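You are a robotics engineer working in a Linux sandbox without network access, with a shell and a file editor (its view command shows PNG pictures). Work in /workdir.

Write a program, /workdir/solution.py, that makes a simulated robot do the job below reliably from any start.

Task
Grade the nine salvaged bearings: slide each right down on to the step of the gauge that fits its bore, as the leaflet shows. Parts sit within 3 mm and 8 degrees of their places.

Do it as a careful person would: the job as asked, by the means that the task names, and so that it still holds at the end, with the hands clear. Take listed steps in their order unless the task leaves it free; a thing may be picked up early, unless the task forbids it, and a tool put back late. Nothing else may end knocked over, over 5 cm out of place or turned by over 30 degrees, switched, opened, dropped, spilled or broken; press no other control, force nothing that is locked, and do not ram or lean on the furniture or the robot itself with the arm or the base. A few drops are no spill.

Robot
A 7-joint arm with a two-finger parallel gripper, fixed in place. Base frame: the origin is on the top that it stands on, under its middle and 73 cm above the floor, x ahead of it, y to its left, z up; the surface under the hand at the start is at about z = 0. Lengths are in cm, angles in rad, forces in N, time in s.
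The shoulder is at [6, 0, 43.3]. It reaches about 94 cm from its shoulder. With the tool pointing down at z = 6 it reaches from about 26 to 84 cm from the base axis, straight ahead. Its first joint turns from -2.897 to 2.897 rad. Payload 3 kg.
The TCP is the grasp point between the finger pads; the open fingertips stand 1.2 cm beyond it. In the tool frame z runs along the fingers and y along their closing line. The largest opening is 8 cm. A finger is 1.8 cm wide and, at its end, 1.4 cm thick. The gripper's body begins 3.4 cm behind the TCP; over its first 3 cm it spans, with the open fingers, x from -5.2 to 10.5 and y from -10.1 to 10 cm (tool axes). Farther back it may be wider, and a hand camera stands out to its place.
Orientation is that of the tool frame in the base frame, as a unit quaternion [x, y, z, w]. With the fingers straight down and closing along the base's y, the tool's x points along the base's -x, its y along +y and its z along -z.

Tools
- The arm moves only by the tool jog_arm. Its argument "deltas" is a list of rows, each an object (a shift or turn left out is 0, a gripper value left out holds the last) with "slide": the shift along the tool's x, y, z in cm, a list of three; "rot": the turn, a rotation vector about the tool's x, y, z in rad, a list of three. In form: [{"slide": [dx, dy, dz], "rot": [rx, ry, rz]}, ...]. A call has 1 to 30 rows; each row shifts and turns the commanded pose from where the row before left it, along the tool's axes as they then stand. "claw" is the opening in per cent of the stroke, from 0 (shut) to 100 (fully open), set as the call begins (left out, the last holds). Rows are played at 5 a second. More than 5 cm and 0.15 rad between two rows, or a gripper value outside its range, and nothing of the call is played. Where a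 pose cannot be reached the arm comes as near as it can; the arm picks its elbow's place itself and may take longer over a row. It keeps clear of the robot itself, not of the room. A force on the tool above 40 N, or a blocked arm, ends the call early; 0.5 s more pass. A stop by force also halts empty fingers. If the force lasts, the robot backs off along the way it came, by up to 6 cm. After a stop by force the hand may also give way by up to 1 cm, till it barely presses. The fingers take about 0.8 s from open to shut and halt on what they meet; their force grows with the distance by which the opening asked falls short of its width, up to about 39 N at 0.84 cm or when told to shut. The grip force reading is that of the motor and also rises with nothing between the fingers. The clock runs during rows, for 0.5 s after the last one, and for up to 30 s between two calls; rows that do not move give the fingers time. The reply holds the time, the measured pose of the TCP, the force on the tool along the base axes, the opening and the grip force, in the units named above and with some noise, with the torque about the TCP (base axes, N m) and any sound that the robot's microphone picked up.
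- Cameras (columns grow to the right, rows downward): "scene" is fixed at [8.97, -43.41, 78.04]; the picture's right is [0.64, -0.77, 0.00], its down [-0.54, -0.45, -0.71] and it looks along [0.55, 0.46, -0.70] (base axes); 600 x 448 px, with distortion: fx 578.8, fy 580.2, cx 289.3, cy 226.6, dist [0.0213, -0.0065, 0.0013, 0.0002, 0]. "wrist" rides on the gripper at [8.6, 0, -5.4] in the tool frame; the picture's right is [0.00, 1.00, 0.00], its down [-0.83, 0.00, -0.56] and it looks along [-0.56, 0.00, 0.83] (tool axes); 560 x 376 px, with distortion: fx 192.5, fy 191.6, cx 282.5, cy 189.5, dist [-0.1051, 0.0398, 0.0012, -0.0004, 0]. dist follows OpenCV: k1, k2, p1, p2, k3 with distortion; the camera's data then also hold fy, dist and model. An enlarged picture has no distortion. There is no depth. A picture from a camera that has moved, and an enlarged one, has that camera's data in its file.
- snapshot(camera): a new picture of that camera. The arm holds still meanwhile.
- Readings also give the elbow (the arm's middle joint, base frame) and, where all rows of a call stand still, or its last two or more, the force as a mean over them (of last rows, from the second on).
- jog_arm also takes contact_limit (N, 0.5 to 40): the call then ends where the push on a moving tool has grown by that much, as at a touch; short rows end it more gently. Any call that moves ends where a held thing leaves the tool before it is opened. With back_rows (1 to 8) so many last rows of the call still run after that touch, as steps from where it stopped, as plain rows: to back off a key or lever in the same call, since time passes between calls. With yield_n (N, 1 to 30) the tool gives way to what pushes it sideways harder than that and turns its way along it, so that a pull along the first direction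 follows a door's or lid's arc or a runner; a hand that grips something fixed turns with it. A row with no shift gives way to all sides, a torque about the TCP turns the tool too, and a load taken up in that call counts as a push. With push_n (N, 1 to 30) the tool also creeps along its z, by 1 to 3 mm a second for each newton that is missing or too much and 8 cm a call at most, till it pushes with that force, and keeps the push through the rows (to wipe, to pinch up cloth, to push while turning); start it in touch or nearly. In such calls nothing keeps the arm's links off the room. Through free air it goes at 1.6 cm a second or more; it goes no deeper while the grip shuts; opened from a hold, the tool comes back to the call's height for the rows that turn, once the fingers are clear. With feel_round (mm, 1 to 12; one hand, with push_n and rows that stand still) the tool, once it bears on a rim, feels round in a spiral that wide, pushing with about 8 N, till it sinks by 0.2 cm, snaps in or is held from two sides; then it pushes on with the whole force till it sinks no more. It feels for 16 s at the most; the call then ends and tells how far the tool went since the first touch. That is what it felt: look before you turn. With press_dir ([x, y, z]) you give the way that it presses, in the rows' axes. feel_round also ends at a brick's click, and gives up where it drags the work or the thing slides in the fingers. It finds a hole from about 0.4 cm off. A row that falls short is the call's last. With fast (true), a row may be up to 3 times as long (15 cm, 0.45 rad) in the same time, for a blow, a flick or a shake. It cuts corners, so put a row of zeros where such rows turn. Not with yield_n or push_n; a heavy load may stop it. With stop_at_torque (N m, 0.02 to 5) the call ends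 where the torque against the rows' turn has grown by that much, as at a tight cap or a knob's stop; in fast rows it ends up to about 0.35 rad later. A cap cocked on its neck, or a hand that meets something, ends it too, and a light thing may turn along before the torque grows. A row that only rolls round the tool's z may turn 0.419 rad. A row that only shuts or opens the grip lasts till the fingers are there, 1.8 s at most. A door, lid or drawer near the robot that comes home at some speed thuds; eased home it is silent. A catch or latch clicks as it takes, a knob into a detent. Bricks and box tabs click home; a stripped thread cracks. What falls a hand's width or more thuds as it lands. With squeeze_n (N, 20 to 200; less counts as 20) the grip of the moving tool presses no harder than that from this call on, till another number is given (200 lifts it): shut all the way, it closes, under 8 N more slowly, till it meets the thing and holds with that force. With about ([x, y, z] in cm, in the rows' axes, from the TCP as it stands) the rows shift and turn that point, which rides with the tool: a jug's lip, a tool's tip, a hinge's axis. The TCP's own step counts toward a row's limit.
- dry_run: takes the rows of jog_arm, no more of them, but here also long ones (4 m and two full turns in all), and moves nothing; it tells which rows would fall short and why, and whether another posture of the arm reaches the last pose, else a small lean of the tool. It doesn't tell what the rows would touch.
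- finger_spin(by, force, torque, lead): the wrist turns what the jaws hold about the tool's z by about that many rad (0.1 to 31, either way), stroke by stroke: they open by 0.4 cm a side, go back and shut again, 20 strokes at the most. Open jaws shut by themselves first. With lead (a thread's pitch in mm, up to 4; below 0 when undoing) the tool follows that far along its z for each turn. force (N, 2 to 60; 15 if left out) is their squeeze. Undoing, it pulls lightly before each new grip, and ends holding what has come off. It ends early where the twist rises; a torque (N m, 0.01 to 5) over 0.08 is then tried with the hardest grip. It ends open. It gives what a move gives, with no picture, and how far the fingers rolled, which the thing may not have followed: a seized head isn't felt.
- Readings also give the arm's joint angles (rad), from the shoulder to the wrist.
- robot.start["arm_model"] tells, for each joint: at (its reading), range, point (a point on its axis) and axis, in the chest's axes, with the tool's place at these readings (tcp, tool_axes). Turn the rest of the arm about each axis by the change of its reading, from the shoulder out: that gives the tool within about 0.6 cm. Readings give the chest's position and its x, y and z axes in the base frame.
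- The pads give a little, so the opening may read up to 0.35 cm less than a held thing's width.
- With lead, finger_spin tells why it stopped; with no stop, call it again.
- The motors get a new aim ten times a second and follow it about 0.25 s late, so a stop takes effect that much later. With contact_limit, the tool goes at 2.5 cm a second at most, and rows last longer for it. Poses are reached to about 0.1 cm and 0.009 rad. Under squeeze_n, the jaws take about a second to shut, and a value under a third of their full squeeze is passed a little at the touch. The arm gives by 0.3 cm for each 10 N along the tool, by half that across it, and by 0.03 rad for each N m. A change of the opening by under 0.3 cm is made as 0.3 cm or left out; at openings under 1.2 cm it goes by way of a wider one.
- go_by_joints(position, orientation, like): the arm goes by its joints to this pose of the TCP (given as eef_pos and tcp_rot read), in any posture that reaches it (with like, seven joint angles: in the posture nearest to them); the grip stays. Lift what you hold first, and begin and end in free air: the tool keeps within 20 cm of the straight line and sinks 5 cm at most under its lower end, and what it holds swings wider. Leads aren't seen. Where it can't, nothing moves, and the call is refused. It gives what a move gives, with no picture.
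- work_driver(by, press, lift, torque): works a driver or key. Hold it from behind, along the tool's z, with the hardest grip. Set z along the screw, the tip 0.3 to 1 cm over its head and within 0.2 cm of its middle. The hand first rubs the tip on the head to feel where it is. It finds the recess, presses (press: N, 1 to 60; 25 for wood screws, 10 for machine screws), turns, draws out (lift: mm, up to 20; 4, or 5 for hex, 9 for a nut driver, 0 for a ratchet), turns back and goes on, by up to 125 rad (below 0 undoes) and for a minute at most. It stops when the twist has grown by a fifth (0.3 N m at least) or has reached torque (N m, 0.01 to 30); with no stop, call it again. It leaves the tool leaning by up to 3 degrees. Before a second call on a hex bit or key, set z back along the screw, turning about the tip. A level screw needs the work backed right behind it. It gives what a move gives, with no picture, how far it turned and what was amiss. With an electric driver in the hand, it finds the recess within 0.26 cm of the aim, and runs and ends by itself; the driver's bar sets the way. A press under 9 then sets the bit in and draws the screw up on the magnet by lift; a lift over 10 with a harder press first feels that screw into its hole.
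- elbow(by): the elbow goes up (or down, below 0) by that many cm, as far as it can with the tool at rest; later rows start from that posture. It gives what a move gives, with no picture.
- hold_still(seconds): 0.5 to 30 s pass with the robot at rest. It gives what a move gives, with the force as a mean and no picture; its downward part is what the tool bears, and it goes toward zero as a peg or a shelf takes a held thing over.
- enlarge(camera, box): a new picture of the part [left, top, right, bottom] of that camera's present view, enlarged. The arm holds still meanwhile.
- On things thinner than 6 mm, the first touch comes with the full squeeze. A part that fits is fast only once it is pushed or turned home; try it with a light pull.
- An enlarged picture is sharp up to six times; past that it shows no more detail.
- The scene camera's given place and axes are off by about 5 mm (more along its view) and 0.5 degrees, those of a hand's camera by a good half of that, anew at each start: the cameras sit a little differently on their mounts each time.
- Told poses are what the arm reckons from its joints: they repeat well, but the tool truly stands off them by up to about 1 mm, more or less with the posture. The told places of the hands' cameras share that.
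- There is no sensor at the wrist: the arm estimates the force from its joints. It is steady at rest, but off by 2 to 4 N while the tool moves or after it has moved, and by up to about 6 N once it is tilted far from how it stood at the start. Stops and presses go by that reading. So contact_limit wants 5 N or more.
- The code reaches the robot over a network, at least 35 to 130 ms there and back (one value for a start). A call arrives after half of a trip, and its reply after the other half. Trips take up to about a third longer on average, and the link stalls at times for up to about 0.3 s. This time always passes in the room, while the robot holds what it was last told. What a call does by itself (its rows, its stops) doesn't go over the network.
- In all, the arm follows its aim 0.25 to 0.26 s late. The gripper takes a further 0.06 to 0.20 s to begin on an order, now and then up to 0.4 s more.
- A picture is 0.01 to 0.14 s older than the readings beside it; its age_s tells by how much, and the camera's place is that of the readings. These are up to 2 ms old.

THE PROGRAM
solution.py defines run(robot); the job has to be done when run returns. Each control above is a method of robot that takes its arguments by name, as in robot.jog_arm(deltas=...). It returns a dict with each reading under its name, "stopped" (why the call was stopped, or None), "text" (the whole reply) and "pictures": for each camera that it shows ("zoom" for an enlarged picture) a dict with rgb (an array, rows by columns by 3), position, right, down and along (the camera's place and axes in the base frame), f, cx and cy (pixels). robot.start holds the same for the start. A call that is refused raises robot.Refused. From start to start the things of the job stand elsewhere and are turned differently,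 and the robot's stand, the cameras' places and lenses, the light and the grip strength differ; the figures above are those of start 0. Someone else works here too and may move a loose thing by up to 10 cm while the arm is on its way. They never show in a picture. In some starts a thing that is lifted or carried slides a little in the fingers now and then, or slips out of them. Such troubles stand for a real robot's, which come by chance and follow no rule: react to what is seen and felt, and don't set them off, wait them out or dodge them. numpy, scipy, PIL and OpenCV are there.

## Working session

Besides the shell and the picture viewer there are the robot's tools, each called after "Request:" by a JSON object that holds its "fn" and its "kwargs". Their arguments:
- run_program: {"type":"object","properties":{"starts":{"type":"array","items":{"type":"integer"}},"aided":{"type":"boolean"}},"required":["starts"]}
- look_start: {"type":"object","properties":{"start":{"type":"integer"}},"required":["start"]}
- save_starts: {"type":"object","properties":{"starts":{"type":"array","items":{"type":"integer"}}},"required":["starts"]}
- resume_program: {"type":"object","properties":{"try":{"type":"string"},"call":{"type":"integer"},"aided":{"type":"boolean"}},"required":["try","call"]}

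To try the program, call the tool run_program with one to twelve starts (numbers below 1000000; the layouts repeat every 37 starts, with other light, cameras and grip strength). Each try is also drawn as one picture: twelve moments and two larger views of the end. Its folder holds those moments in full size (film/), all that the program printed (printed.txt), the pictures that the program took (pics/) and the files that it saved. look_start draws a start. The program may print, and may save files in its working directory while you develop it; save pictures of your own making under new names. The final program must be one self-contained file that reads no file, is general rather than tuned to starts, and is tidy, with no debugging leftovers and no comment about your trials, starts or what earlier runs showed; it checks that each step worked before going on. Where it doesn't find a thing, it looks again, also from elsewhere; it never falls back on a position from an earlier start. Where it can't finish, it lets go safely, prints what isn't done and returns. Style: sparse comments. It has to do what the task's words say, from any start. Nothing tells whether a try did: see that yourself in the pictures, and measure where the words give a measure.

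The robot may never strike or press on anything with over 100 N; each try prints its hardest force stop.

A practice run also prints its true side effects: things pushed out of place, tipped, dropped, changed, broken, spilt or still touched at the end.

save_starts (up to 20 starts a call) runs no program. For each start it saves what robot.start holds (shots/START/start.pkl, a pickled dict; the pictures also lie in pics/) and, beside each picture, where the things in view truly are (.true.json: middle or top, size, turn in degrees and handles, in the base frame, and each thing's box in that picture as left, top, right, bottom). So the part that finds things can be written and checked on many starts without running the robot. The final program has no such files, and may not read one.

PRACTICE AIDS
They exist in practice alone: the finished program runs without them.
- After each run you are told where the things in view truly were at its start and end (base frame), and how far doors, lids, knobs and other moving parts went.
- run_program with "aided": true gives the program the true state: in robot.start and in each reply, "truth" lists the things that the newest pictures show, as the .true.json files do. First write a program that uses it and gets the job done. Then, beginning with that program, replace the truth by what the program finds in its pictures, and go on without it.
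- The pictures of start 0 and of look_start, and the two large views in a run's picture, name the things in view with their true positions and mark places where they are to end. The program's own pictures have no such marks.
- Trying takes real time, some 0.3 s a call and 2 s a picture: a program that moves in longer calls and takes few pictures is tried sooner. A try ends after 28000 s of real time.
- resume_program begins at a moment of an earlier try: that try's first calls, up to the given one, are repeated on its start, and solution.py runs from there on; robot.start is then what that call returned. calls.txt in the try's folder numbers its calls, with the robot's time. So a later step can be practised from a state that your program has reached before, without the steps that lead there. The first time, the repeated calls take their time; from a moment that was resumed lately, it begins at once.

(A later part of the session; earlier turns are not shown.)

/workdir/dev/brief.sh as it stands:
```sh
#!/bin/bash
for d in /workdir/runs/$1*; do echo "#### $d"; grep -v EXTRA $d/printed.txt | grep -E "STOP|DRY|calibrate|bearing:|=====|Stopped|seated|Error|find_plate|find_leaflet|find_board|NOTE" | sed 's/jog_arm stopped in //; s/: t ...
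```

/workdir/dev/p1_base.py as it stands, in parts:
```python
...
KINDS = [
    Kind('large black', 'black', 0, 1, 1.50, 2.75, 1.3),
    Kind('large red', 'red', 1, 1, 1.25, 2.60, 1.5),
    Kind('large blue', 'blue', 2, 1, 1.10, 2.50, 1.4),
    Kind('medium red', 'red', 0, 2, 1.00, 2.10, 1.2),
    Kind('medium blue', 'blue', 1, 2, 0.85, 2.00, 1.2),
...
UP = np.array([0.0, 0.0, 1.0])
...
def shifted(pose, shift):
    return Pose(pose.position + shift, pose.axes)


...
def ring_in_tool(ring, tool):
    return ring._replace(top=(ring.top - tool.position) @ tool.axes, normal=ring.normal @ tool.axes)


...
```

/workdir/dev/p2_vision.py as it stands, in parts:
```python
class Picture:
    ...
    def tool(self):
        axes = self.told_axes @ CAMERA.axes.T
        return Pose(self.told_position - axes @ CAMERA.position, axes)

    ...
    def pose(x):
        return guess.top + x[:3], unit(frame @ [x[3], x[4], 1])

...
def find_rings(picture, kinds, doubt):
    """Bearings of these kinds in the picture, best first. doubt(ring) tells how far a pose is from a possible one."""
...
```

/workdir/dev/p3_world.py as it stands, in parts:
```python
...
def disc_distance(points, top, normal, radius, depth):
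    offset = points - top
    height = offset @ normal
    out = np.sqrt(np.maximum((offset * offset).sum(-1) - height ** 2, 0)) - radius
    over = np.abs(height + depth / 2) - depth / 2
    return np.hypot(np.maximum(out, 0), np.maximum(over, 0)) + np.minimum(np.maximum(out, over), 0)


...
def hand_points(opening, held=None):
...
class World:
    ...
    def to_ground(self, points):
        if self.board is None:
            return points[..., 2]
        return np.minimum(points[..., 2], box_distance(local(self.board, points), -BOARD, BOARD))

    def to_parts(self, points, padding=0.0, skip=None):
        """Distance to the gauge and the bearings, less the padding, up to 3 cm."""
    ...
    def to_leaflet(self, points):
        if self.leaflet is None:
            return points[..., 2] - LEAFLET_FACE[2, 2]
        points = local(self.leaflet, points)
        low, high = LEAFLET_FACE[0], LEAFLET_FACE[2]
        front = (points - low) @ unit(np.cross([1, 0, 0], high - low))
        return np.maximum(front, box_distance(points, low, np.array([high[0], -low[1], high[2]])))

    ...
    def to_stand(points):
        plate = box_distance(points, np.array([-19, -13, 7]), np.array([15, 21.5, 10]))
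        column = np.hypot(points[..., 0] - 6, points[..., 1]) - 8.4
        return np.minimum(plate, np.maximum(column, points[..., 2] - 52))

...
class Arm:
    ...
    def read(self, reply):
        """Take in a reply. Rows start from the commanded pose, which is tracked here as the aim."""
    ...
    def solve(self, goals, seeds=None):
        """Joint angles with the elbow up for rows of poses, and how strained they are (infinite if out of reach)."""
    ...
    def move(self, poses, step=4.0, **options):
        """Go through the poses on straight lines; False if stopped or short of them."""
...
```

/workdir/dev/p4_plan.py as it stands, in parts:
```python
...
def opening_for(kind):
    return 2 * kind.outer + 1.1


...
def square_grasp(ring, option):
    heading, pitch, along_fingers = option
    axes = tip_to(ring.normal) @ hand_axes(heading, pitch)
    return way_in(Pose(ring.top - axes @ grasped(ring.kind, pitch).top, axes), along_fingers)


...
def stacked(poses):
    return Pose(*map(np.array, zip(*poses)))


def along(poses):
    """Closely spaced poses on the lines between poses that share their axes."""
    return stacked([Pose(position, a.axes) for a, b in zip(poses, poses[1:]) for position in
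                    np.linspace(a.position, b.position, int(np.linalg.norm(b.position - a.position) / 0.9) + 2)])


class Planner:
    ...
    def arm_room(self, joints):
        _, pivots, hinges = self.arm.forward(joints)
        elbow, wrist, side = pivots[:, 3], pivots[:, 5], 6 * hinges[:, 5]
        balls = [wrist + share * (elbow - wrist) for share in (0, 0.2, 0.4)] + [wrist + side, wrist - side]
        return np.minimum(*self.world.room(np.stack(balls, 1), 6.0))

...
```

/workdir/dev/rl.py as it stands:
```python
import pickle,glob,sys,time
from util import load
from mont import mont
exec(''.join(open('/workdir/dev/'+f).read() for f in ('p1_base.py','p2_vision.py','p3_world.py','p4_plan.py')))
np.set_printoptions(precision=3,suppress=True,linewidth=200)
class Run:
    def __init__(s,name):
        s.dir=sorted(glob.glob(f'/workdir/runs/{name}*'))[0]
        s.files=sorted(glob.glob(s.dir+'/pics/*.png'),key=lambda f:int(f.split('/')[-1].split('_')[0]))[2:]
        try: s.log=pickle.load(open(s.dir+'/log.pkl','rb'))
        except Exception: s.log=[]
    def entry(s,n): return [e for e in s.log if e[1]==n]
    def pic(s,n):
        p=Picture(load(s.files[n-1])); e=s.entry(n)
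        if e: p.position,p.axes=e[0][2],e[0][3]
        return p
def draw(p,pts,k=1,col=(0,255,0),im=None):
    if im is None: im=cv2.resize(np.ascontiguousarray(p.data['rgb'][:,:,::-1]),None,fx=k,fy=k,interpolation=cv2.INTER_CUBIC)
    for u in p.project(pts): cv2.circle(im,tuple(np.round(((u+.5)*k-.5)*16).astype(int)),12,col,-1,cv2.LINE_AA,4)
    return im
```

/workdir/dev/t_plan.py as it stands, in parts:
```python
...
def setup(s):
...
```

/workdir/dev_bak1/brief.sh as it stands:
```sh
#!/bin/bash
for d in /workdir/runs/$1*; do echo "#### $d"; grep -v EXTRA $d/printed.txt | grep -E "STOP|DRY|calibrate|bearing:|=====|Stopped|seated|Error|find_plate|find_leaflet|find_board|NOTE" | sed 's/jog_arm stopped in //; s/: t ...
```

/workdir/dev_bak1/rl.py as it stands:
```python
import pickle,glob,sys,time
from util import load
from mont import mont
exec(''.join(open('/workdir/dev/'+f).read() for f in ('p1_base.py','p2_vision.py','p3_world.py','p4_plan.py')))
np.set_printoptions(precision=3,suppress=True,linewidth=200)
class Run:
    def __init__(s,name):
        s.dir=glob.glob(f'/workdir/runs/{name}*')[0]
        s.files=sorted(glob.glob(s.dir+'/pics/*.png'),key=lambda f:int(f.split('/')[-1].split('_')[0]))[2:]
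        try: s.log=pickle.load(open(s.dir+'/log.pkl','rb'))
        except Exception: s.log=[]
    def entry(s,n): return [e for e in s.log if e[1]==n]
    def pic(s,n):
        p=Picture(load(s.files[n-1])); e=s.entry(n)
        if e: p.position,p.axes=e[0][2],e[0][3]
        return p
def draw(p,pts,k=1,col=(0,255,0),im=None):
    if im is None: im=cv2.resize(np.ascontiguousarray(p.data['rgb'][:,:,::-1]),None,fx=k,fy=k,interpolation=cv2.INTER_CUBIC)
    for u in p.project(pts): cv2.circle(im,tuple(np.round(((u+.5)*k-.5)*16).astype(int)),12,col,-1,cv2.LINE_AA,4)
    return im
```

View /tmp/v1.png

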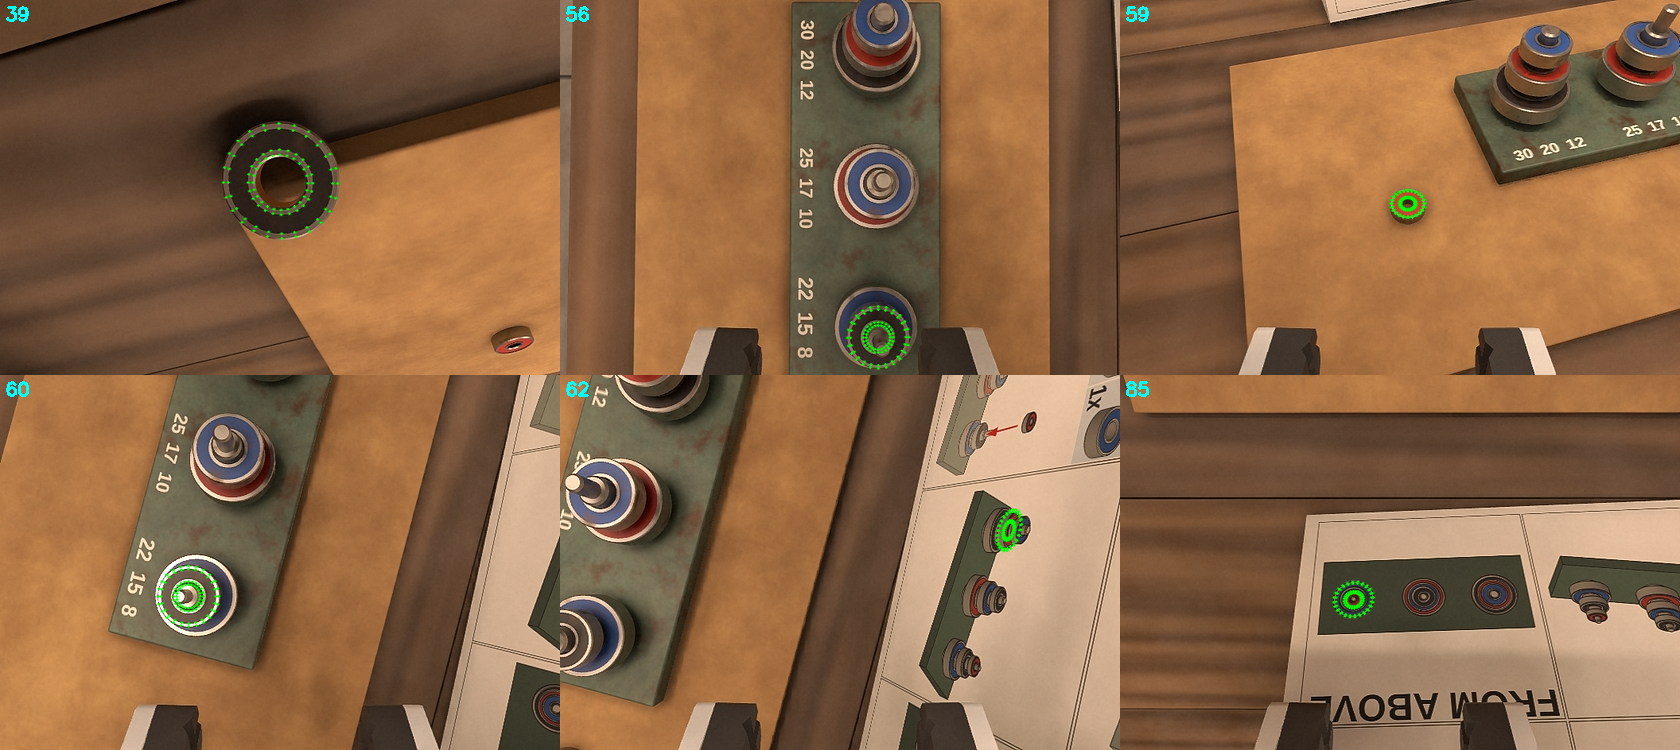

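View /tmp/v12.png

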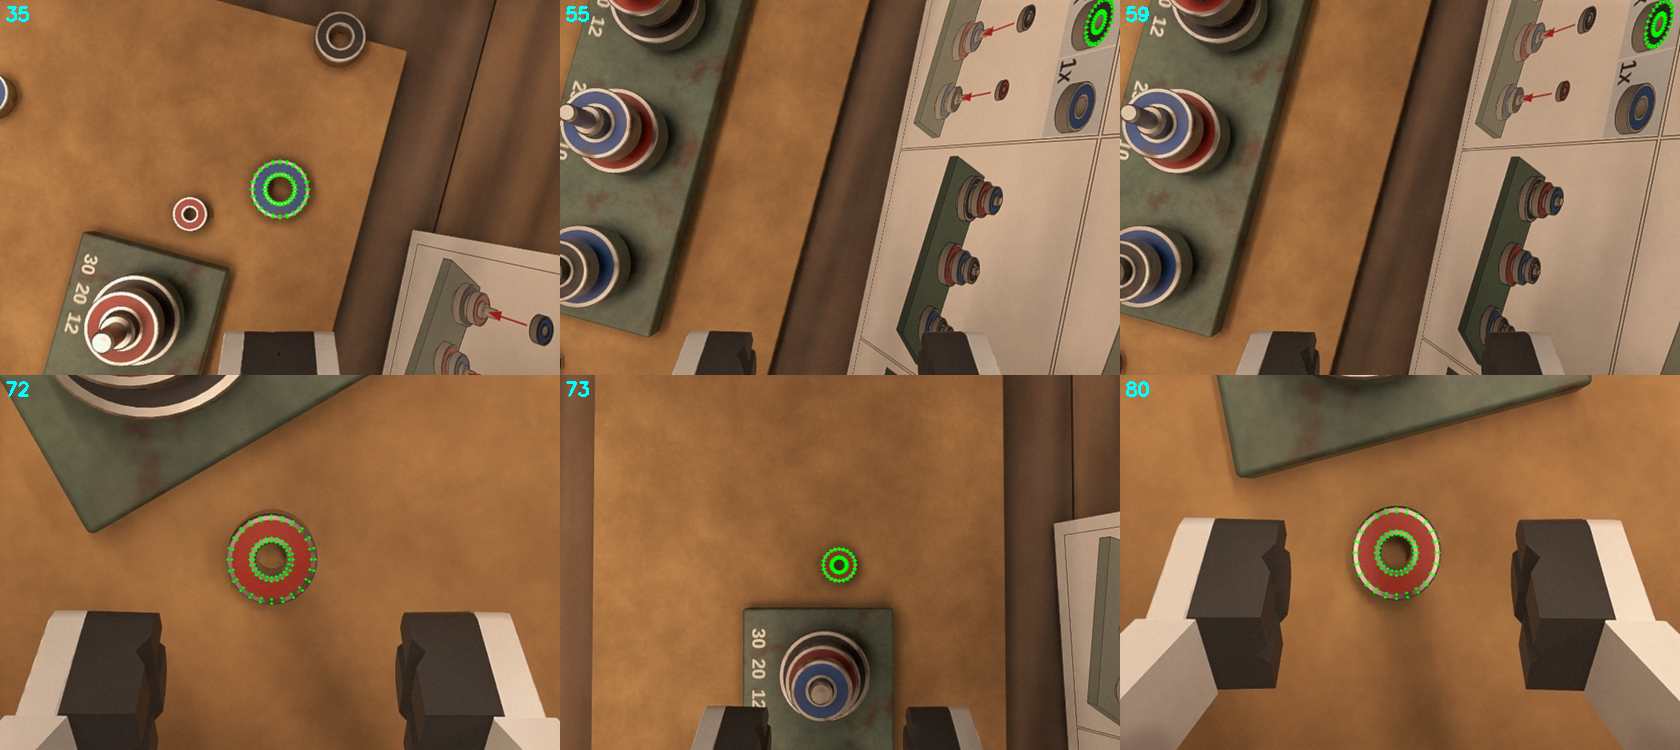

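```bash
cd /workdir/dev; cat t_why.py; cat t_plan.py; cat > t_scores.py <<'E'
from rl import *
import os
rows=[]
for d in sorted(glob.glob('/workdir/runs/01[2-9]*')):
    R=Run(os.path.basename(d))
    for e in R.log:
        if e[0]!='rings' or len(e[4])==1: continue
        best={}
        for name,top,normal,sc in e[6]: best.setdefault(name,(top,normal,sc))
        for name,(top,normal,sc) in best.items():
            k=[k for k in KINDS if k.name==name][0]
            t=e[7].get(name+' bearing')
            if t is None: continue
            err=np.linalg.norm(top-k.width/2*normal-t['centre'])
            rows.append((os.path.basename(d),e[1],name,sc,err,np.linalg.norm(top-e[2]),top))
sc=np.array([r[3] for r in rows]); err=np.array([r[4] for r in rows])
bins=np.arange(0.5,1.01,0.05)
print(bins); print('true',np.histogram(sc[err<0.7],bins)[0]); print('false',np.histogram(sc[err>=0.7],bins)[0])
for r in rows:
    if (r[4]>=0.7 and r[3]>0.62) or (r[4]<0.7 and r[3]<0.7): print(r[0],r[1],r[2],'%.2f err %.1f dist %.0f'%r[3:6],r[6])
E
python t_scores.py
```

```text
from t_plan import *
s=int(sys.argv[1]); k=KINDS[int(sys.argv[2])]
arm,w,P=setup(s)
for o in KINDS[:KINDS.index(k)]: w.loose.pop(o,None); w.seated[o]=w.seat(o)
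r=w.loose[k]; print(r, w.leaflet, w.gauge)
for af in (0,1):
  print('along fingers',af)
  for pitch in range(-20,91,10):
    line=''
    for h in range(-180,180,15):
        opt=(np.radians(h),np.radians(pitch),af); poses=grasp_poses(r,opt)
        L=along(poses); pts=hand_points(opening_for(k))
        cloud=L.position[:,None]+pts[:,:3]@poses[0].axes.T
        g=(w.to_ground(cloud)-pts[:,3]).min(); pa=w.to_parts(cloud,pts[:,3],k).min(); st=(w.to_stand(cloud)-0.5-pts[:,3]).min(); lf=(w.to_leaflet(cloud)-1-pts[:,3]).min()
        own=disc_distance(cloud,r.top,r.normal,k.outer,k.width).min()
        j,strain=arm.solve(stacked(poses[-1:])); j0,s0=arm.solve(stacked(poses[:1]),j)
        c=('g' if g<0.05 else '')+('p' if pa<0.05 else '')+('S' if st<0.05 else '')+('L' if lf<0.05 else '')+('o' if own<0.25 else '')+('R' if not np.isfinite(strain[0]+s0[0]) else '')+('A' if min(P.arm_room(j)[0],P.arm_room(j0)[0])<0 else '')
        line+='%-6s'%(c or '..')
    print('%3d'%pitch,line)
print('    '+''.join('%-6d'%h for h in range(-180,180,15)))
import pickle,time,sys,types
from util import truth
exec(''.join(open(f).read() for f in ('p1_base.py','p2_vision.py','p3_world.py','p4_plan.py')))
np.set_printoptions(precision=2,suppress=True,linewidth=200)
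def setup(s):
    d=pickle.load(open(f'../shots/{s}/start.pkl','rb')); T=truth(s)
    arm=Arm(types.SimpleNamespace(start=d)); w=World()
    pose=lambda t: np.r_[t['centre'][:2],np.radians(t['yaw'])]
    if 'bearing gauge' in T: w.gauge=pose(T['bearing gauge'])
    else:
        g=find_plate(Picture(d['pictures']['scene']))[0]; g[2]=np.round(g[2]/(np.pi/4))*np.pi/4
        if np.cos(g[2])*g[0]+np.sin(g[2])*g[1]<0: g[2]+=np.pi
        w.gauge=g
    w.board=np.r_[placed(w.gauge,[0,-1.5,0])[:2],w.gauge[2]]
    w.leaflet=pose(T['leaflet']) if 'leaflet' in T else find_leaflet([Picture(d['pictures']['scene'])],w.gauge)[0]
    for k in KINDS:
        t=T.get(k.name+' bearing')
        if t is None: print('   missing',k.name); continue
        c=np.array(t['centre']); n=UP
        if t['tilt']:
            l=local(w.board,c); e=np.abs(l[:2])-BOARD[:2]; o=np.zeros(3); o[e.argmax()]=np.sign(l[e.argmax()])
            a=np.radians(t['tilt']); n=turn(w.board[2]*UP)@o*np.sin(a)+UP*np.cos(a)
            c[2]=k.outer*np.sin(a)+k.width/2*np.cos(a)-0.02
        else: c[2]=t['foot_top_z'][0]+k.width/2
        w.loose[k]=w.settled(Ring(k,c+n*k.width/2,n,1))
    return arm,w,Planner(arm,w)
def rte(P,j,pts):
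    r=P.route(j,pts,True)
    return (r,'S') if r else (P.route(j,pts,False),'j')
if __name__=='__main__':
  for s in map(int,sys.argv[1:]):
    arm,w,P=setup(s); print('start',s,'gauge',w.gauge)
    for k in KINDS:
        if k not in w.loose: continue
        r=w.loose[k]; t=time.time(); rt=None
        for n,g in enumerate(islice(P.grasps(r),25)):
            t1=time.time(); rt,m1=rte(P,g.joints,hand_points(opening_for(k)))
            if rt: break
        if rt is None: print('  ',k.name,'NO GRASP',r.top,r.normal); del w.loose[k]; continue
        t2=time.time(); arm.joints=g.joints; del w.loose[k]
        if len(g.option)==4: print('  ',k.name,'SKEW',n,g.cost,np.degrees(g.option),g.poses[-1].axes[:,1]@r.normal,t1-t); w.seated.append(k); continue
        h=grasped(k,g.option[1]); rt2=None
        for n2,p in enumerate(islice(P.seatings(h),25)):
            t3=time.time(); rt2,m2=rte(P,p.joints,hand_points(2*k.outer,h)); t4=time.time()
            if rt2: break
        if rt2 is None: print('  ',k.name,'NO PLACE'); continue
        arm.joints=p.joints
        w.seated.append(k)
        path=np.array([local(w.board,x.position) for x in rt2])
        print('   %-12s'%k.name,r.top,'tilt %2.0f'%np.degrees(angle(r.normal,UP)),'grasp#%d %.1f'%(n,g.cost),np.degrees(g.option[:2]).round(),g.option[2],m1,len(rt),'| place#%d'%n2,('%.1f'%p.cost,round(np.degrees(p.option[0]-w.gauge[2])),float(p.option[1])),m2,len(rt2),'maxz %.0f miny %.0f'%(path[:,2].max(),path[:,1].min()),'t %.1f %.1f %.1f %.1f'%(t1-t,t2-t1,t3-t2,t4-t3),flush=True)
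[0.5  0.55 0.6  0.65 0.7  0.75 0.8  0.85 0.9  0.95 1.  ]
true [  9   9  10  17  39  24  54 106 172 100]
false [16  8  2  4  0  0  1  0  0  0]
012_start0 49 small red 0.60 err 0.1 dist 18 [40.522  4.474  2.144]
013_start29 10 large red 0.50 err 0.1 dist 32 [19.831 -5.126  2.052]
013_start29 24 small black 0.50 err 0.1 dist 19 [74.374 -6.152  2.114]
013_start9 10 small red 0.64 err 0.2 dist 29 [ 18.959 -23.576   1.83 ]
013_start9 13 small black 0.54 err 0.1 dist 31 [ 40.517 -51.772   2.132]
013_start9 19 small red 0.67 err 0.1 dist 21 [ 18.906 -23.533   2.012]
013_start9 31 medium blue 0.65 err 30.5 dist 23 [ 40.885 -43.889  10.096]
013_start9 38 small red 0.61 err 0.4 dist 29 [ 18.845 -23.538   1.596]
014_start14 10 medium black 0.61 err 0.1 dist 30 [20.414  0.252  1.105]
014_start14 11 medium blue 0.67 err 0.2 dist 33 [32.497  9.368  2.239]
014_start14 11 small blue 0.65 err 0.1 dist 27 [39.682 -5.92   2.268]
014_start14 12 small black 0.66 err 0.1 dist 29 [65.048 28.334  2.127]
014_start14 13 small black 0.61 err 0.2 dist 28 [64.959 28.382  2.353]
014_start25 10 medium black 0.61 err 0.2 dist 29 [27.869 25.523  1.713]
014_start25 11 small red 0.65 err 0.2 dist 30 [41.788 12.018  2.077]
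014_start25 14 small black 0.58 err 0.1 dist 21 [76.502 14.107  2.104]
014_start3 10 medium black 0.65 err 0.7 dist 30 [ 6.458 23.893  1.294]
014_start3 11 medium black 0.66 err 0.7 dist 34 [ 6.099 24.116  1.333]
014_start3 19 medium black 0.50 err 0.1 dist 20 [ 6.547 24.058  1.947]
014_start4 10 medium black 0.59 err 0.3 dist 29 [21.024  8.878  1.98 ]
014_start4 12 large blue 0.66 err 0.1 dist 29 [ 67.809 -15.235   2.341]
015_start1 10 large red 0.52 err 0.1 dist 31 [28.344 -1.411  2.713]
015_start1 11 small blue 0.68 err 0.0 dist 29 [ 36.085 -10.576   1.722]
015_start1 34 small red 0.66 err 0.0 dist 20 [38.826  1.271  1.981]
015_start1 56 small black 0.70 err 14.1 dist 20 [65.382  6.625 10.482]
015_start1 60 small black 0.80 err 13.2 dist 20 [66.278  7.644 10.208]
015_start1 61 small black 0.69 err 14.1 dist 20 [65.417  6.623 10.551]
015_start1 67 small black 0.64 err 23.3 dist 29 [72.933 28.939  2.188]
015_start10 11 small red 0.69 err 0.2 dist 27 [33.733  2.108  2.225]
015_start10 13 medium red 0.55 err 0.1 dist 30 [85.424  1.671  2.396]
015_start11 10 small blue 0.52 err 0.1 dist 35 [ 18.059 -22.864   2.258]
015_start12 36 small red 0.58 err 0.1 dist 20 [37.63   2.796  1.946]
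015_start13 12 large blue 0.69 err 0.1 dist 29 [75.951 -5.397  2.32 ]
015_start15 46 small red 0.51 err 0.1 dist 20 [34.463  9.3    2.088]
015_start16 13 small black 0.59 err 0.1 dist 30 [ 52.592 -44.604   2.074]
015_start2 10 large red 0.69 err 0.1 dist 29 [29.86  16.057  2.143]
015_start2 10 small red 0.57 err 0.2 dist 31 [38.063  5.073  1.841]
015_start2 11 small red 0.56 err 0.2 dist 27 [38.027  5.175  1.844]
015_start2 11 medium blue 0.52 err 0.2 dist 32 [41.416 19.964  2.219]
015_start2 12 large blue 0.67 err 0.1 dist 29 [78.259 -5.505  2.185]
015_start5 10 small red 0.56 err 0.5 dist 28 [41.48   8.07   2.422]
015_start5 13 medium red 0.68 err 0.1 dist 30 [85.567  2.052  2.359]
015_start5 31 small black 0.56 err 0.3 dist 21 [79.218  6.421  1.921]
015_start5 38 small red 0.66 err 0.2 dist 29 [41.655  7.894  1.818]
015_start7 10 small red 0.63 err 0.1 dist 29 [25.524 31.729  1.995]
015_start7 21 medium blue 0.69 err 0.1 dist 19 [21.828 36.213  2.471]
015_start7 31 small black 0.62 err 0.1 dist 21 [53.678 57.081  2.09 ]
015_start8 10 medium black 0.61 err 0.2 dist 29 [21.373  8.463  1.705]
015_start8 11 medium black 0.65 err 0.5 dist 34 [21.275  8.658  1.538]
015_start8 12 large blue 0.65 err 0.2 dist 29 [ 68.403 -15.394   2.199]
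015_start8 13 small black 0.68 err 0.2 dist 28 [73.197  1.343  2.286]
```

```bash
cd /workdir; grep -n -i "stop" runs/015_start1/calls.txt | head; wc -l runs/015_start1/calls.txt; head -3 runs/015_start1/calls.txt | cut -c1-200; sed -n '225,275p' runs/015_start1/calls.txt | cut -c1-200; dev/brief.sh 015 | grep -E "####|STOP" | cut -c1-110
```

```text
304 runs/015_start1/calls.txt
1 0.9 s jog_arm
2 6.2 s dry_run
3 8.7 s jog_arm
225 498.8 s dry_run
226 502.1 s jog_arm
227 502.2 s enlarge
228 504.9 s dry_run
229 508.4 s jog_arm
230 508.5 s enlarge
231 519.4 s dry_run
232 522.5 s jog_arm
233 522.6 s enlarge
234 534.8 s dry_run
235 538.6 s jog_arm
236 538.6 s enlarge
237 542.3 s jog_arm
238 544.1 s jog_arm
239 546.2 s jog_arm
240 547.2 s jog_arm
241 548.8 s jog_arm
242 548.8 s enlarge
243 550.2 s dry_run
244 553.4 s jog_arm
245 553.5 s enlarge
246 555.0 s jog_arm
247 555.1 s enlarge
248 556.9 s jog_arm
249 558.8 s jog_arm
250 560.6 s jog_arm
251 560.7 s enlarge
252 562.2 s jog_arm
253 562.3 s enlarge
254 563.5 s dry_run
255 565.1 s jog_arm
256 565.1 s enlarge
257 566.6 s jog_arm
258 566.7 s enlarge
259 568.6 s jog_arm
260 570.5 s jog_arm
261 572.3 s jog_arm
262 572.3 s enlarge
263 574.0 s jog_arm
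264 574.1 s enlarge
265 575.2 s dry_run
266 576.7 s jog_arm
267 576.8 s enlarge
268 578.3 s jog_arm
269 578.3 s enlarge
270 580.1 s jog_arm
271 582.0 s jog_arm
272 583.8 s jog_arm
273 583.8 s enlarge
274 585.6 s jog_arm
275 585.7 s enlarge
#### /workdir/runs/015_start1
    STOP row 7 [66.54, 6.91, 10.44] [-2.7, -0.1, -3.8] 2.27
    STOP row 7 [66.51, 6.94, 10.46] [-3.1, 0.0, -3.1] 2.27
    STOP row 6 [66.56, 6.96, 10.5] [-2.6, -0.6, -3.7] 2.27
#### /workdir/runs/015_start10
#### /workdir/runs/015_start11
    STOP row 6 [52.13, -35.15, 10.57] [1.9, 1.7, 2.0] 2.28
#### /workdir/runs/015_start12
    STOP row 3: the held thing left the tool; the commanded pose is now the measured one [34.48, 8.39, 9.01] [
    STOP row 5: the held thing left the tool; the commanded pose is now the measured one [23.31, 9.6, 10.66] [
#### /workdir/runs/015_start13
#### /workdir/runs/015_start15
    STOP row 1: the held thing left the tool; the commanded pose is now the measured one [79.05, 13.27, 5.01] 
#### /workdir/runs/015_start16
    STOP row 4: the held thing left the tool; the commanded pose is now the measured one [50.51, -54.2, 9.34] 
    STOP row 6 [52.01, -34.99, 7.21] [-0.6, 0.9, 1.7] 4.9
    STOP row 5: the held thing left the tool; the commanded pose is now the measured one [62.87, -49.57, 10.73
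    STOP row 5: the held thing left the tool; the commanded pose is now the measured one [26.88, -23.08, 9.63]
    STOP row 4: the held thing left the tool; the commanded pose is now the measured one [26.88, -23.04, 9.23]
    STOP row 6 [51.86, -34.89, 10.31] [-0.3, 0.9, 2.2] 2.28
    STOP row 7 [51.86, -34.88, 10.27] [-1.1, 1.7, 2.4] 2.28
    STOP row 7 [51.88, -34.9, 10.31] [0.0, 1.3, 1.4] 2.28
#### /workdir/runs/015_start2
#### /workdir/runs/015_start5
    STOP row 4: the held thing left the tool; the commanded pose is now the measured one [77.0, 15.36, 9.03] [
    STOP row 13 [49.3, 6.93, 7.26] [-1.2, -0.2, 1.7] 4.07
    STOP row 4: the held thing left the tool; the commanded pose is now the measured one [38.67, 17.97, 10.7] 
#### /workdir/runs/015_start6
    STOP row 13 [43.42, -26.52, 5.19] [-1.8, -0.9, 1.2] 5.4
#### /workdir/runs/015_start7
#### /workdir/runs/015_start8
```

```bash
cd /workdir/dev; cat build.sh; cat > x_entry.py <<'E'

np.set_printoptions(precision=2, suppress=True, linewidth=200)
def run(robot):
    arm = Arm.__new__(Arm); arm.robot = robot; arm.aim = None; arm.read(robot.start)
    P0 = arm.aim
    kind = KINDS[8]
    def held():
        r = robot.enlarge(camera='wrist', box=[222, 215, 342, 296])
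        p = Picture(r['pictures']['zoom'])
        rings = find_rings(p, [kind], lambda ring: 0)
        if rings:
            h = ring_in_tool(rings[0], p.tool())
            print('   held', h.top, 'pitch %.1f' % np.degrees(np.arctan2(h.normal[0], -h.normal[2])), 'roll %.1f' % np.degrees(h.normal[1]), flush=True)
    held()
    modes = [(0.5, 10), (0.12, 10), (0.5, 18), (0.12, 18)]
    for off in [(0, 0), (-.05, 0), (.05, 0), (0, -.05), (0, .05), (-.1, 0), (.1, 0), (0, -.1), (0, .1), (-.15, 0), (.15, 0), (0, -.15), (0, .15)]:
        line = ''
        for step, limit in modes:
            top = shifted(P0, [off[0], off[1], 0])
            arm.move([top, top], 1.0)
            near = shifted(top, -0.6 * UP)
            rows = arm.rows([near], 0.5)
            poses = [near] + [shifted(near, -d * UP) for d in np.arange(step, 1.01, step)]
            ok = arm.move(poses, 0.55, contact_limit=limit)
            line += '  %s z%.2f xy%s' % ('OK ' if ok else 'BLK', arm.pose.position[2] - P0.position[2], arm.pose.position[:2] - P0.position[:2])
            arm.move([top], 0.6)
        print(off, line, arm.width, flush=True)
        held()
E
cat p1_base.py p2_vision.py p3_world.py x_entry.py > ../solution.py
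```

```text
#!/bin/bash
cd /workdir/dev
python3 - "$@" <<'P'
import sys
parts=[open(f).read().strip('\n') for f in ('p1_base.py','p2_vision.py','p3_world.py','p4_plan.py','p5_job.py')]
s='\n\n\n'.join(parts)+'\n'
if 'debug' in sys.argv: s+=open('debug.py').read()
for a in sys.argv[1:]:
    if a.endswith('.py'): s+=open(a).read()
open('../solution.py','w').write(s); compile(s,'solution.py','exec'); print(s.count('\n'),'lines')
P
```

Request:
{"fn": "resume_program", "kwargs": {"try": "015_start1", "call": 247, "aided": true}}

```text
start 1: the program ran to its end; ended at 782 s after 170 calls; force stops 0; side effects: bg is still touched; picture: runs/016_start1/film.png
truly, at the start (base frame, cm): large black bearing middle [78.9, 17.3, 1.9], turned -77.0 degrees; medium red bearing middle [84.4, -2.8, 1.8], turned 21.0 degrees; small blue bearing middle [36.1, -10.3, 1.3], turned -169.0 degrees; large red bearing middle [28.3, -1.3, 2.0], turned -158.0 degrees; medium blue bearing middle [39.6, 10.1, 1.8], turned -23.0 degrees; small black bearing middle [76.7, 6.3, 1.7], turned 149.0 degrees; large blue bearing middle [75.3, -5.1, 1.9], turned 36.0 degrees; medium black bearing middle [29.6, 19.9, 1.6], turned -169.0 degrees; small red bearing middle [38.8, 1.3, 1.6], turned -155.0 degrees; bearing gauge middle [58.0, 6.5, 5.3], turned 0.0 degrees; bearing board middle [58.0, 5.0, 0.6], turned 0.0 degrees
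truly, at the end (base frame, cm): large black bearing middle [49.5, 7.0, 4.3], turned -77.0 degrees; medium red bearing middle [49.5, 7.0, 6.2], turned -144.0 degrees; small blue bearing middle [49.5, 7.0, 8.0], turned -78.0 degrees; large red bearing middle [58.0, 7.0, 4.4], turned -68.0 degrees; medium blue bearing middle [58.0, 7.0, 6.4], turned -23.0 degrees; small black bearing middle [76.7, 6.3, 1.7], turned 149.0 degrees; large blue bearing middle [66.5, 7.0, 4.3], turned 6.0 degrees; medium black bearing middle [66.5, 7.0, 6.3], turned -46.0 degrees; small red bearing middle [66.4, 7.3, 9.9], turned 160.0 degrees; bearing gauge middle [58.0, 6.5, 5.3], turned 0.0 degrees; bearing board middle [58.0, 5.0, 0.6], turned 0.0 degrees; leaflet middle [57.8, 34.7, 13.3], turned 2.0 degrees
   held [-0.89 -0.03  0.85] pitch 35.1 roll -0.0
(0, 0)   BLK z-1.07 xy[-0.02 -0.04]  BLK z-1.08 xy[ 0.03 -0.05]  OK  z-1.56 xy[-0.01 -0.06]  OK  z-1.52 xy[-0.01 -0.03] 2.27
   held [-0.9  -0.03  0.83] pitch 28.2 roll 0.2
(-0.05, 0)   OK  z-1.53 xy[-0.01 -0.06]  OK  z-1.51 xy[ 0.   -0.04]  OK  z-1.54 xy[-0.01 -0.04]  OK  z-1.51 xy[-0.03 -0.02] 2.27
   held [-0.9  -0.03  0.83] pitch 28.2 roll 0.1
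(0.05, 0)   OK  z-1.56 xy[ 0.01 -0.05]  BLK z-1.06 xy[0.07 0.  ]  OK  z-1.56 xy[-0.03 -0.04]  OK  z-1.14 xy[ 0.1  -0.02] 2.27
   held [-0.89 -0.03  0.81] pitch 25.0 roll 0.1
(0, -0.05)   OK  z-1.45 xy[ 0.03 -0.04]  OK  z-1.43 xy[ 0.04 -0.03]  OK  z-1.44 xy[ 0.02 -0.03]  OK  z-1.44 xy[ 0.05 -0.03] 2.27
   held [-0.89 -0.03  0.81] pitch 25.0 roll 0.0
(0, 0.05)   BLK z-1.15 xy[ 0.03 -0.02]  OK  z-1.44 xy[ 0.02 -0.04]  OK  z-1.13 xy[0.12 0.  ]  OK  z-1.42 xy[ 0.03 -0.03] 2.27
   held [-0.89 -0.03  0.81] pitch 24.4 roll 0.0
(-0.1, 0)   OK  z-1.41 xy[ 0.04 -0.01]  OK  z-1.42 xy[ 0.03 -0.03]  OK  z-1.44 xy[ 0.03 -0.03]  OK  z-1.40 xy[-0.01 -0.03] 2.27
   held [-0.89 -0.03  0.81] pitch 24.6 roll 0.1
(0.1, 0)   BLK z-1.16 xy[ 0.11 -0.03]  BLK z-1.14 xy[ 0.11 -0.01]  OK  z-1.17 xy[0.14 0.  ]  OK  z-1.18 xy[ 0.16 -0.01] 2.27
   held [-0.89 -0.03  0.8 ] pitch 21.8 roll -0.1
(0, -0.1)   OK  z-1.39 xy[ 0.07 -0.03]  OK  z-1.38 xy[ 0.08 -0.01]  OK  z-1.41 xy[ 0.07 -0.04]  OK  z-1.40 xy[ 0.05 -0.02] 2.27
   held [-0.88 -0.03  0.8 ] pitch 22.2 roll -0.0
(0, 0.1)   BLK z-1.10 xy[0.11 0.05]  OK  z-1.38 xy[ 0.06 -0.03]  OK  z-1.16 xy[0.14 0.03]  OK  z-1.38 xy[ 0.07 -0.03] 2.27
   held [-0.88 -0.03  0.79] pitch 22.1 roll -0.0
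(-0.15, 0)   BLK z-0.81 xy[-0.16 -0.02]  OK  z-1.37 xy[0.04 0.  ]  OK  z-1.41 xy[ 0.03 -0.01]  OK  z-1.36 xy[ 0.04 -0.02] 2.27
   held [-0.88 -0.03  0.79] pitch 22.4 roll 0.0
(0.15, 0)   BLK z-1.16 xy[0.13 0.01]  BLK z-1.11 xy[ 0.17 -0.02]  OK  z-1.16 xy[0.14 0.  ]  OK  z-1.11 xy[0.21 0.01] 2.27
   held [-0.88 -0.03  0.79] pitch 22.0 roll -0.0
(0, -0.15)   BLK z-0.94 xy[ 0.04 -0.09]  OK  z-1.40 xy[ 0.05 -0.02]  OK  z-1.40 xy[ 0.05 -0.03]  OK  z-1.39 xy[ 0.07 -0.04] 2.27
   held [-0.88 -0.03  0.79] pitch 22.5 roll -0.0
(0, 0.15)   BLK z-1.10 xy[0.08 0.03]  BLK z-1.11 xy[0.07 0.03]  OK  z-1.17 xy[0.12 0.03]  OK  z-1.18 xy[0.11 0.  ] 2.27
   held [-0.88 -0.03  0.79] pitch 22.3 roll 0.0
```

```bash
cd /workdir/dev; for d in ../runs/01[2-5]*; do echo -n "$(basename $d): "; grep -E "find_leaflet|find_plate|find_board" $d/printed.txt | sed -E 's/.*(find_[a-z]+):.*array\(\[(.*)\]\).*, ([-0-9.]+)\)$/\1 [\2] \3/; s/find_//; s/ +/ /g' | tr '\n' ';'; echo; done | cut -c1-330
cat > t_why.py <<'E'
from t_plan import *
def table(arm,w,P,r):
  k=r.kind
  for af in (0,1):
    print('along fingers',af)
    for pitch in range(-30,91,10):
      line=''
      for h in range(-180,180,15):
        opt=(np.radians(h),np.radians(pitch),af); poses=square_grasp(r,opt)
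        L=along(poses); pts=hand_points(opening_for(k))
        cloud=L.position[:,None]+pts[:,:3]@poses[0].axes.T
        g=(w.to_ground(cloud)-pts[:,3]).min(); pa=w.to_parts(cloud,pts[:,3],k).min(); st=(w.to_stand(cloud)-0.5-pts[:,3]).min(); lf=(w.to_leaflet(cloud)-1-pts[:,3]).min()
        own=disc_distance(cloud,r.top,r.normal,k.outer,k.width).min()
        j,strain=arm.solve(stacked(poses[-1:])); j0,s0=arm.solve(stacked(poses[:1]),j)
        c=('g' if g<0.05 else '')+('p' if pa<0.05 else '')+('S' if st<0.05 else '')+('L' if lf<0.05 else '')+('o' if own<0.25 else '')+('R' if not np.isfinite(strain[0]+s0[0]) else '')+('A' if min(P.arm_room(j)[0],P.arm_room(j0)[0])<0 else '')
        line+='%-6s'%(c or '..')
      print('%3d'%pitch,line)
  print('    '+''.join('%-6d'%h for h in range(-180,180,15)))
if __name__=='__main__':
  s=int(sys.argv[1]); k=KINDS[int(sys.argv[2])]
  arm,w,P=setup(s)
  for o in KINDS[:KINDS.index(k)]: w.loose.pop(o,None); w.seated.append(o)
  r=w.loose[k]; print(r, w.leaflet, w.gauge)
  table(arm,w,P,r)
E
python t_why.py 12 8; grep -A1 "truly" ../runs/015_start12/*.txt | head -5 | cut -c1-300; ls ../runs/015_start12
```

```text
012_start0: plate [-0.25, -0.12, 0. ] 0.79;plate [-0.12, 0.25, 0. ] 0.59;plate [ 0.25, 0.12, -0.57] 0.66;leaflet [0.16, 0.11, 1.33] 0.62;leaflet [0.16, 0.11, 0.09] 0.63;board [ 0.03, -0.04, -0.06] 0.89;
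013_start29: plate [ 0.5 , -0.62, 0. ] 0.71;plate [0.12, 0.25, 0. ] 0.64;plate [ 0. , -0.25, 0. ] 0.73;leaflet [0.12, 0.62, 0. ] 0.61;leaflet [ 0. , 0.12, -0.12] 0.71;board [ 0.03, -0.14, 0.07] 0.85;
013_start9: plate [ -0.25, -0.35, 179.84] 0.75;plate [ -0.62, -0.73, 179.84] 0.72;plate [ 0.12, -0.35, 179.58] 0.74;leaflet [0.72, 0.21, 0.51] 0.66;leaflet [ 0.27, -0.02, 0.29] 0.66;board [ 0.11, -0.01, -0.13] 0.88;
014_start14: plate [ 0.15, 0.7 , -0.42] 0.69;plate [ 0.02, -0.18, -0.42] 0.65;plate [ 0.15, -0.05, -0.42] 0.74;leaflet [ 0.19, -0. , -0.46] 0.7;leaflet [ 0.07, -0. , -0.46] 0.7;board [-0.1 , -0.15, -0.18] 0.81;
014_start25: plate [58.12, 11.5 , -1.15] 0.75;plate [57.62, 12.25, 0.26] 0.52;plate [ 0.25, -0.12, 0. ] 0.69;leaflet [0.38, 0.65, 1.05] 0.64;leaflet [ 0.12, -0.1 , -0.66] 0.68;board [-0.14, -0.27, -0.16] 0.8;
014_start3: plate [ 0.48, 0.15, -0.16] 0.61;plate [-0.52, -0.48, -0.16] 0.57;plate [ 0.23, -0.23, 0.42] 0.7;leaflet [-0.14, 0.33, -0.61] 0.59;leaflet [-0.04, -0.1 , -0.27] 0.56;board [ 0.13, -0.01, 0.17] 0.79;
014_start4: plate [-0.5 , -0.38, 0.57] 0.78;plate [-0.62, 0.5 , 0. ] 0.72;plate [-0.25, 0. , 0. ] 0.72;leaflet [-0.42, 0.32, -2.36] 0.61;leaflet [-0.3 , 0.57, -2.36] 0.59;board [-0.09, -0.11, -0.26] 0.86;
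015_start1: plate [ 0.75, 0.12, -0.57] 0.74;plate [ 0.12, -0.38, 0. ] 0.78;plate [0.25, 0. , 0. ] 0.7;leaflet [-0.3 , 0.8 , -0.75] 0.54;leaflet [0.08, 0.05, 0.27] 0.63;board [ 0.09, -0.11, -0.12] 0.83;
015_start10: plate [-0.25, -1. , 0.57] 0.83;plate [-0.5 , -0.25, -0.57] 0.63;plate [-0.12, -0.25, -0.57] 0.68;leaflet [ 0.17, -0.22, -0.6 ] 0.53;leaflet [-0.08, 0.28, -0.6 ] 0.56;board [-0.29, 0.01, -0.26] 0.88;
015_start11: plate [ 0.27, -0.7 , 179.27] 0.84;plate [ -0.35, 0.05, 179.84] 0.72;plate [ -0.23, -0.07, 179.84] 0.68;leaflet [ 0.13, -0.01, -0.54] 0.58;leaflet [ 0.13, 0.11, -0.54] 0.58;board [-0.06, 0.01, 0.01] 0.83;
015_start12: plate [ 0. , -0.38, -0.57] 0.68;plate [ 0. , -0.38, -0.57] 0.78;plate [ 0.25, -0.12, 0. ] 0.66;leaflet [0.02, 0. , 0.64] 0.63;leaflet [-0.6 , 0.38, -2.43] 0.55;board [-0.19, -0.13, -0.18] 0.79;
015_start13: plate [59.75, 10.88, 0. ] 0.8;plate [57.5 , 11.88, 0. ] 0.5;plate [0.12, 0.12, 0. ] 0.72;leaflet [ 0.08, 0.3 , -0.43] 0.63;leaflet [ 0.08, 0.17, -0.09] 0.61;board [-0.03, 0.08, -0.06] 0.82;
015_start15: plate [58. , 6.75, 0. ] 0.69;plate [57.38, 5.25, -0.57] 0.81;plate [-0.12, -0.25, 0. ] 0.66;leaflet [ 0.33, -0.3 , 1.29] 0.59;leaflet [-0.42, 0.58, -1.77] 0.48;board [-0.03, -0.1 , -0.07] 0.9;
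015_start16: plate [ -0.73, -1.82, 179.84] 0.78;plate [ -1.1 , -1.2 , 179.84] 0.69;plate [ 0.02, 0.05, 179.58] 0.68;leaflet [0.28, 0.08, 0.68] 0.68;leaflet [0.31, 0.15, 0.9 ] 0.66;board [ 0.06, -0.02, 0.07] 0.87;
015_start2: plate [63.75, 9.88, 0. ] 0.79;plate [62. , 12. , 0.57] 0.63;plate [-0.38, 0.12, 0. ] 0.66;leaflet [-0.45, 0.42, -0.34] 0.63;leaflet [-0.33, 0.42, -1.36] 0.69;board [-0.07, -0.15, 0.12] 0.88;
015_start5: plate [58.5 , 6.12, 0. ] 0.75;plate [57.38, 6.75, 0. ] 0.55;plate [-0.12, 0. , 0.57] 0.7;leaflet [-0.53, 0.25, -1.43] 0.54;leaflet [-0.53, 0.63, -1.54] 0.5;board [-0.02, -0.08, 0.1 ] 0.82;
015_start6: plate [ -0.35, 0.52, 179.84] 0.62;plate [ -0.35, 0.15, 179.58] 0.72;plate [ 0.02, 0.15, 179.58] 0.69;leaflet [ 0.01, 0.33, -0.8 ] 0.69;leaflet [ 0.13, 0.58, -2.51] 0.53;board [-0.13, -0.01, -0.27] 0.77;
015_start7: plate [-0.77, -1.1 , -0.16] 0.57;plate [-0.77, -0.1 , -0.16] 0.71;plate [ 0.23, -0.23, 0.16] 0.66;leaflet [ 0.25, -0.21, 0.11] 0.63;leaflet [-0.13, 0.04, 0.11] 0.68;board [ 0.07, -0.03, 0.17] 0.85;
015_start8: plate [53.25, 1.38, 0. ] 0.7;plate [52.38, 2.25, 0. ] 0.64;plate [-0.5 , 0.12, 0.57] 0.73;leaflet [-0.76, 0.42, -0.06] 0.45;leaflet [-0.38, 0.17, -0.74] 0.64;board [0.03, 0.04, 0.24] 0.78;
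Ring(kind=Kind(name='small red', colour='red', post=2, step=3, bore=0.4, outer=1.2, width=0.8), top=array([37.6,  2.9,  2. ]), normal=array([0., 0., 1.]), score=1) [54.88 29.12  0.06] [53.   1.5  0. ]
along fingers 0
-30 gp    gp    gp    gp    gp    gpR   gpR   gpR   gpR   gR    gRA   gRA   gRA   gRA   gRA   g     gp    gp    gp    gp    gp    gp    gp    gp    
-20 gp    gp    gp    gp    gpR   gpR   gp    gp    gpR   gR    gR    gR    gRA   gRA   gR    gR    gpR   gp    gp    gp    gp    gp    gp    gp    
-10 gp    g     gp    gp    gpR   gp    gp    gp    gp    gR    gR    gR    gR    gR    gR    gR    gpR   gp    gp    gp    gp    gp    gp    gp    
  0 p     ..    p     pR    pR    p     p     p     p     ..    p     ..    ..    p     ..    ..    p     p     p     p     p     p     p     p     
 10 pR    R     pR    pR    pR    p     p     p     p     p     p     p     p     p     p     p     p     p     p     p     p     pR    pR    pR    
 20 R     R     R     pR    pR    p     p     p     p     p     p     p     p     p     p     p     p     p     p     p     pR    pR    R     R     
 30 RA    RA    RA    p     p     p     p     p     p     p     p     p     p     p     p     p     p     p     p     p     p     p     RA    RA    
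 40 RA    RA    RA    p     p     p     p     p     p     p     p     p     p     p     p     p     p     p     p     p     p     p     ..    RA    
 50 RA    RA    pRA   p     p     p     p     p     p     p     p     p     p     p     p     p     p     p     p     p     p     p     p     RA    
 60 gSRA  gSRA  g     gp    gp    gp    gp    gp    gp    gp    gp    gp    gp    gp    gp    gp    gpL   gpL   gpL   gpL   gp    gp    g     g     
 70 gSRA  gSRA  gS    gp    gp    gp    gp    gp    gp    gp    gp    gp    gp    gp    gp    gp    gpLA  gpLA  gpL   gpLA  gpLA  gpA   gS    gS    
 80 gSRA  gSRA  gS    gp    gp    gp    gp    gp    gp    gp    gp    gp    gp    gp    gp    gpLA  gpLA  gpLA  gpLA  gpLA  gpLA  gpLA  gS    gSA   
 90 gSRA  gSRA  gSRA  gp    gp    gp    gp    gp    gp    gp    gp    gpA   gpA   gpA   gpLA  gpLA  gpLA  gpLA  gpLA  gpLA  gpLA  gpLA  gSA   gSRA  
along fingers 1
-30 gp    gp    gp    gp    gp    gpR   gpR   gpR   gpR   gR    gRA   gRA   gRA   gRA   gRA   g     gp    gp    gp    gp    gp    gp    gp    gp    
-20 gp    gp    gp    gp    gpR   gpR   gp    gp    gpR   gR    gR    gR    gRA   gRA   gR    gR    gpR   gp    gp    gp    gp    gp    gp    gp    
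-10 gp    g     gp    gp    gpR   gpR   gp    gp    gp    gR    gR    gR    gR    gR    gR    gR    gpR   gp    gp    gp    gp    gp    gp    gp    
  0 p     ..    p     pR    pR    p     p     p     p     ..    p     ..    ..    p     ..    ..    p     p     p     p     p     p     p     p     
 10 pR    R     pR    pR    pR    p     p     p     p     p     p     p     p     p     p     p     p     p     p     p     p     pR    pR    pR    
 20 R     R     R     pR    pR    p     p     p     p     p     p     p     p     p     p     p     p     p     p     p     pR    pR    R     R     
 30 RA    RA    RA    p     p     p     p     p     p     p     p     p     p     p     p     p     p     p     p     p     p     p     RA    RA    
 40 SRA   SRA   RA    p     p     p     p     p     p     p     p     p     p     p     p     p     p     p     p     p     p     p     ..    RA    
 50 SRA   SRA   pRA   p     p     p     p     p     p     p     p     p     p     p     p     p     p     p     pL    pL    p     p     p     SRA   
 60 gSRA  gSRA  g     gp    gp    gp    gp    gp    gp    gp    gp    gp    gp    gp    gp    gp    gpL   gpLA  gpL   gpL   gp    gp    g     gS    
 70 gSRA  gSRA  gSA   gp    gp    gp    gp    gp    gp    gp    gp    gp    gp    gp    gp    gpLA  gpLA  gpLA  gpLA  gpLA  gpLA  gpLA  gS    gSA   
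 80 gSRA  gSRA  gSA   gpS   gp    gp    gp    gp    gp    gp    gp    gp    gp    gp    gpLA  gpLA  gpLA  gpLA  gpLA  gpLA  gpLA  gpSLA gS    gSRA  
 90 gSRA  gSRA  gSRA  gpRA  gp    gp    gp    gp    gp    gp    gp    gpA   gpA   gpA   gpLA  gpLA  gpLA  gpLA  gpLA  gpLA  gpLA  gpSLA gSRA  gSRA  
    -180  -165  -150  -135  -120  -105  -90   -75   -60   -45   -30   -15   0     15    30    45    60    75    90    105   120   135   150   165   
calls.txt
film
film.png
log.pkl
pics
printed.txt
solution.py
```

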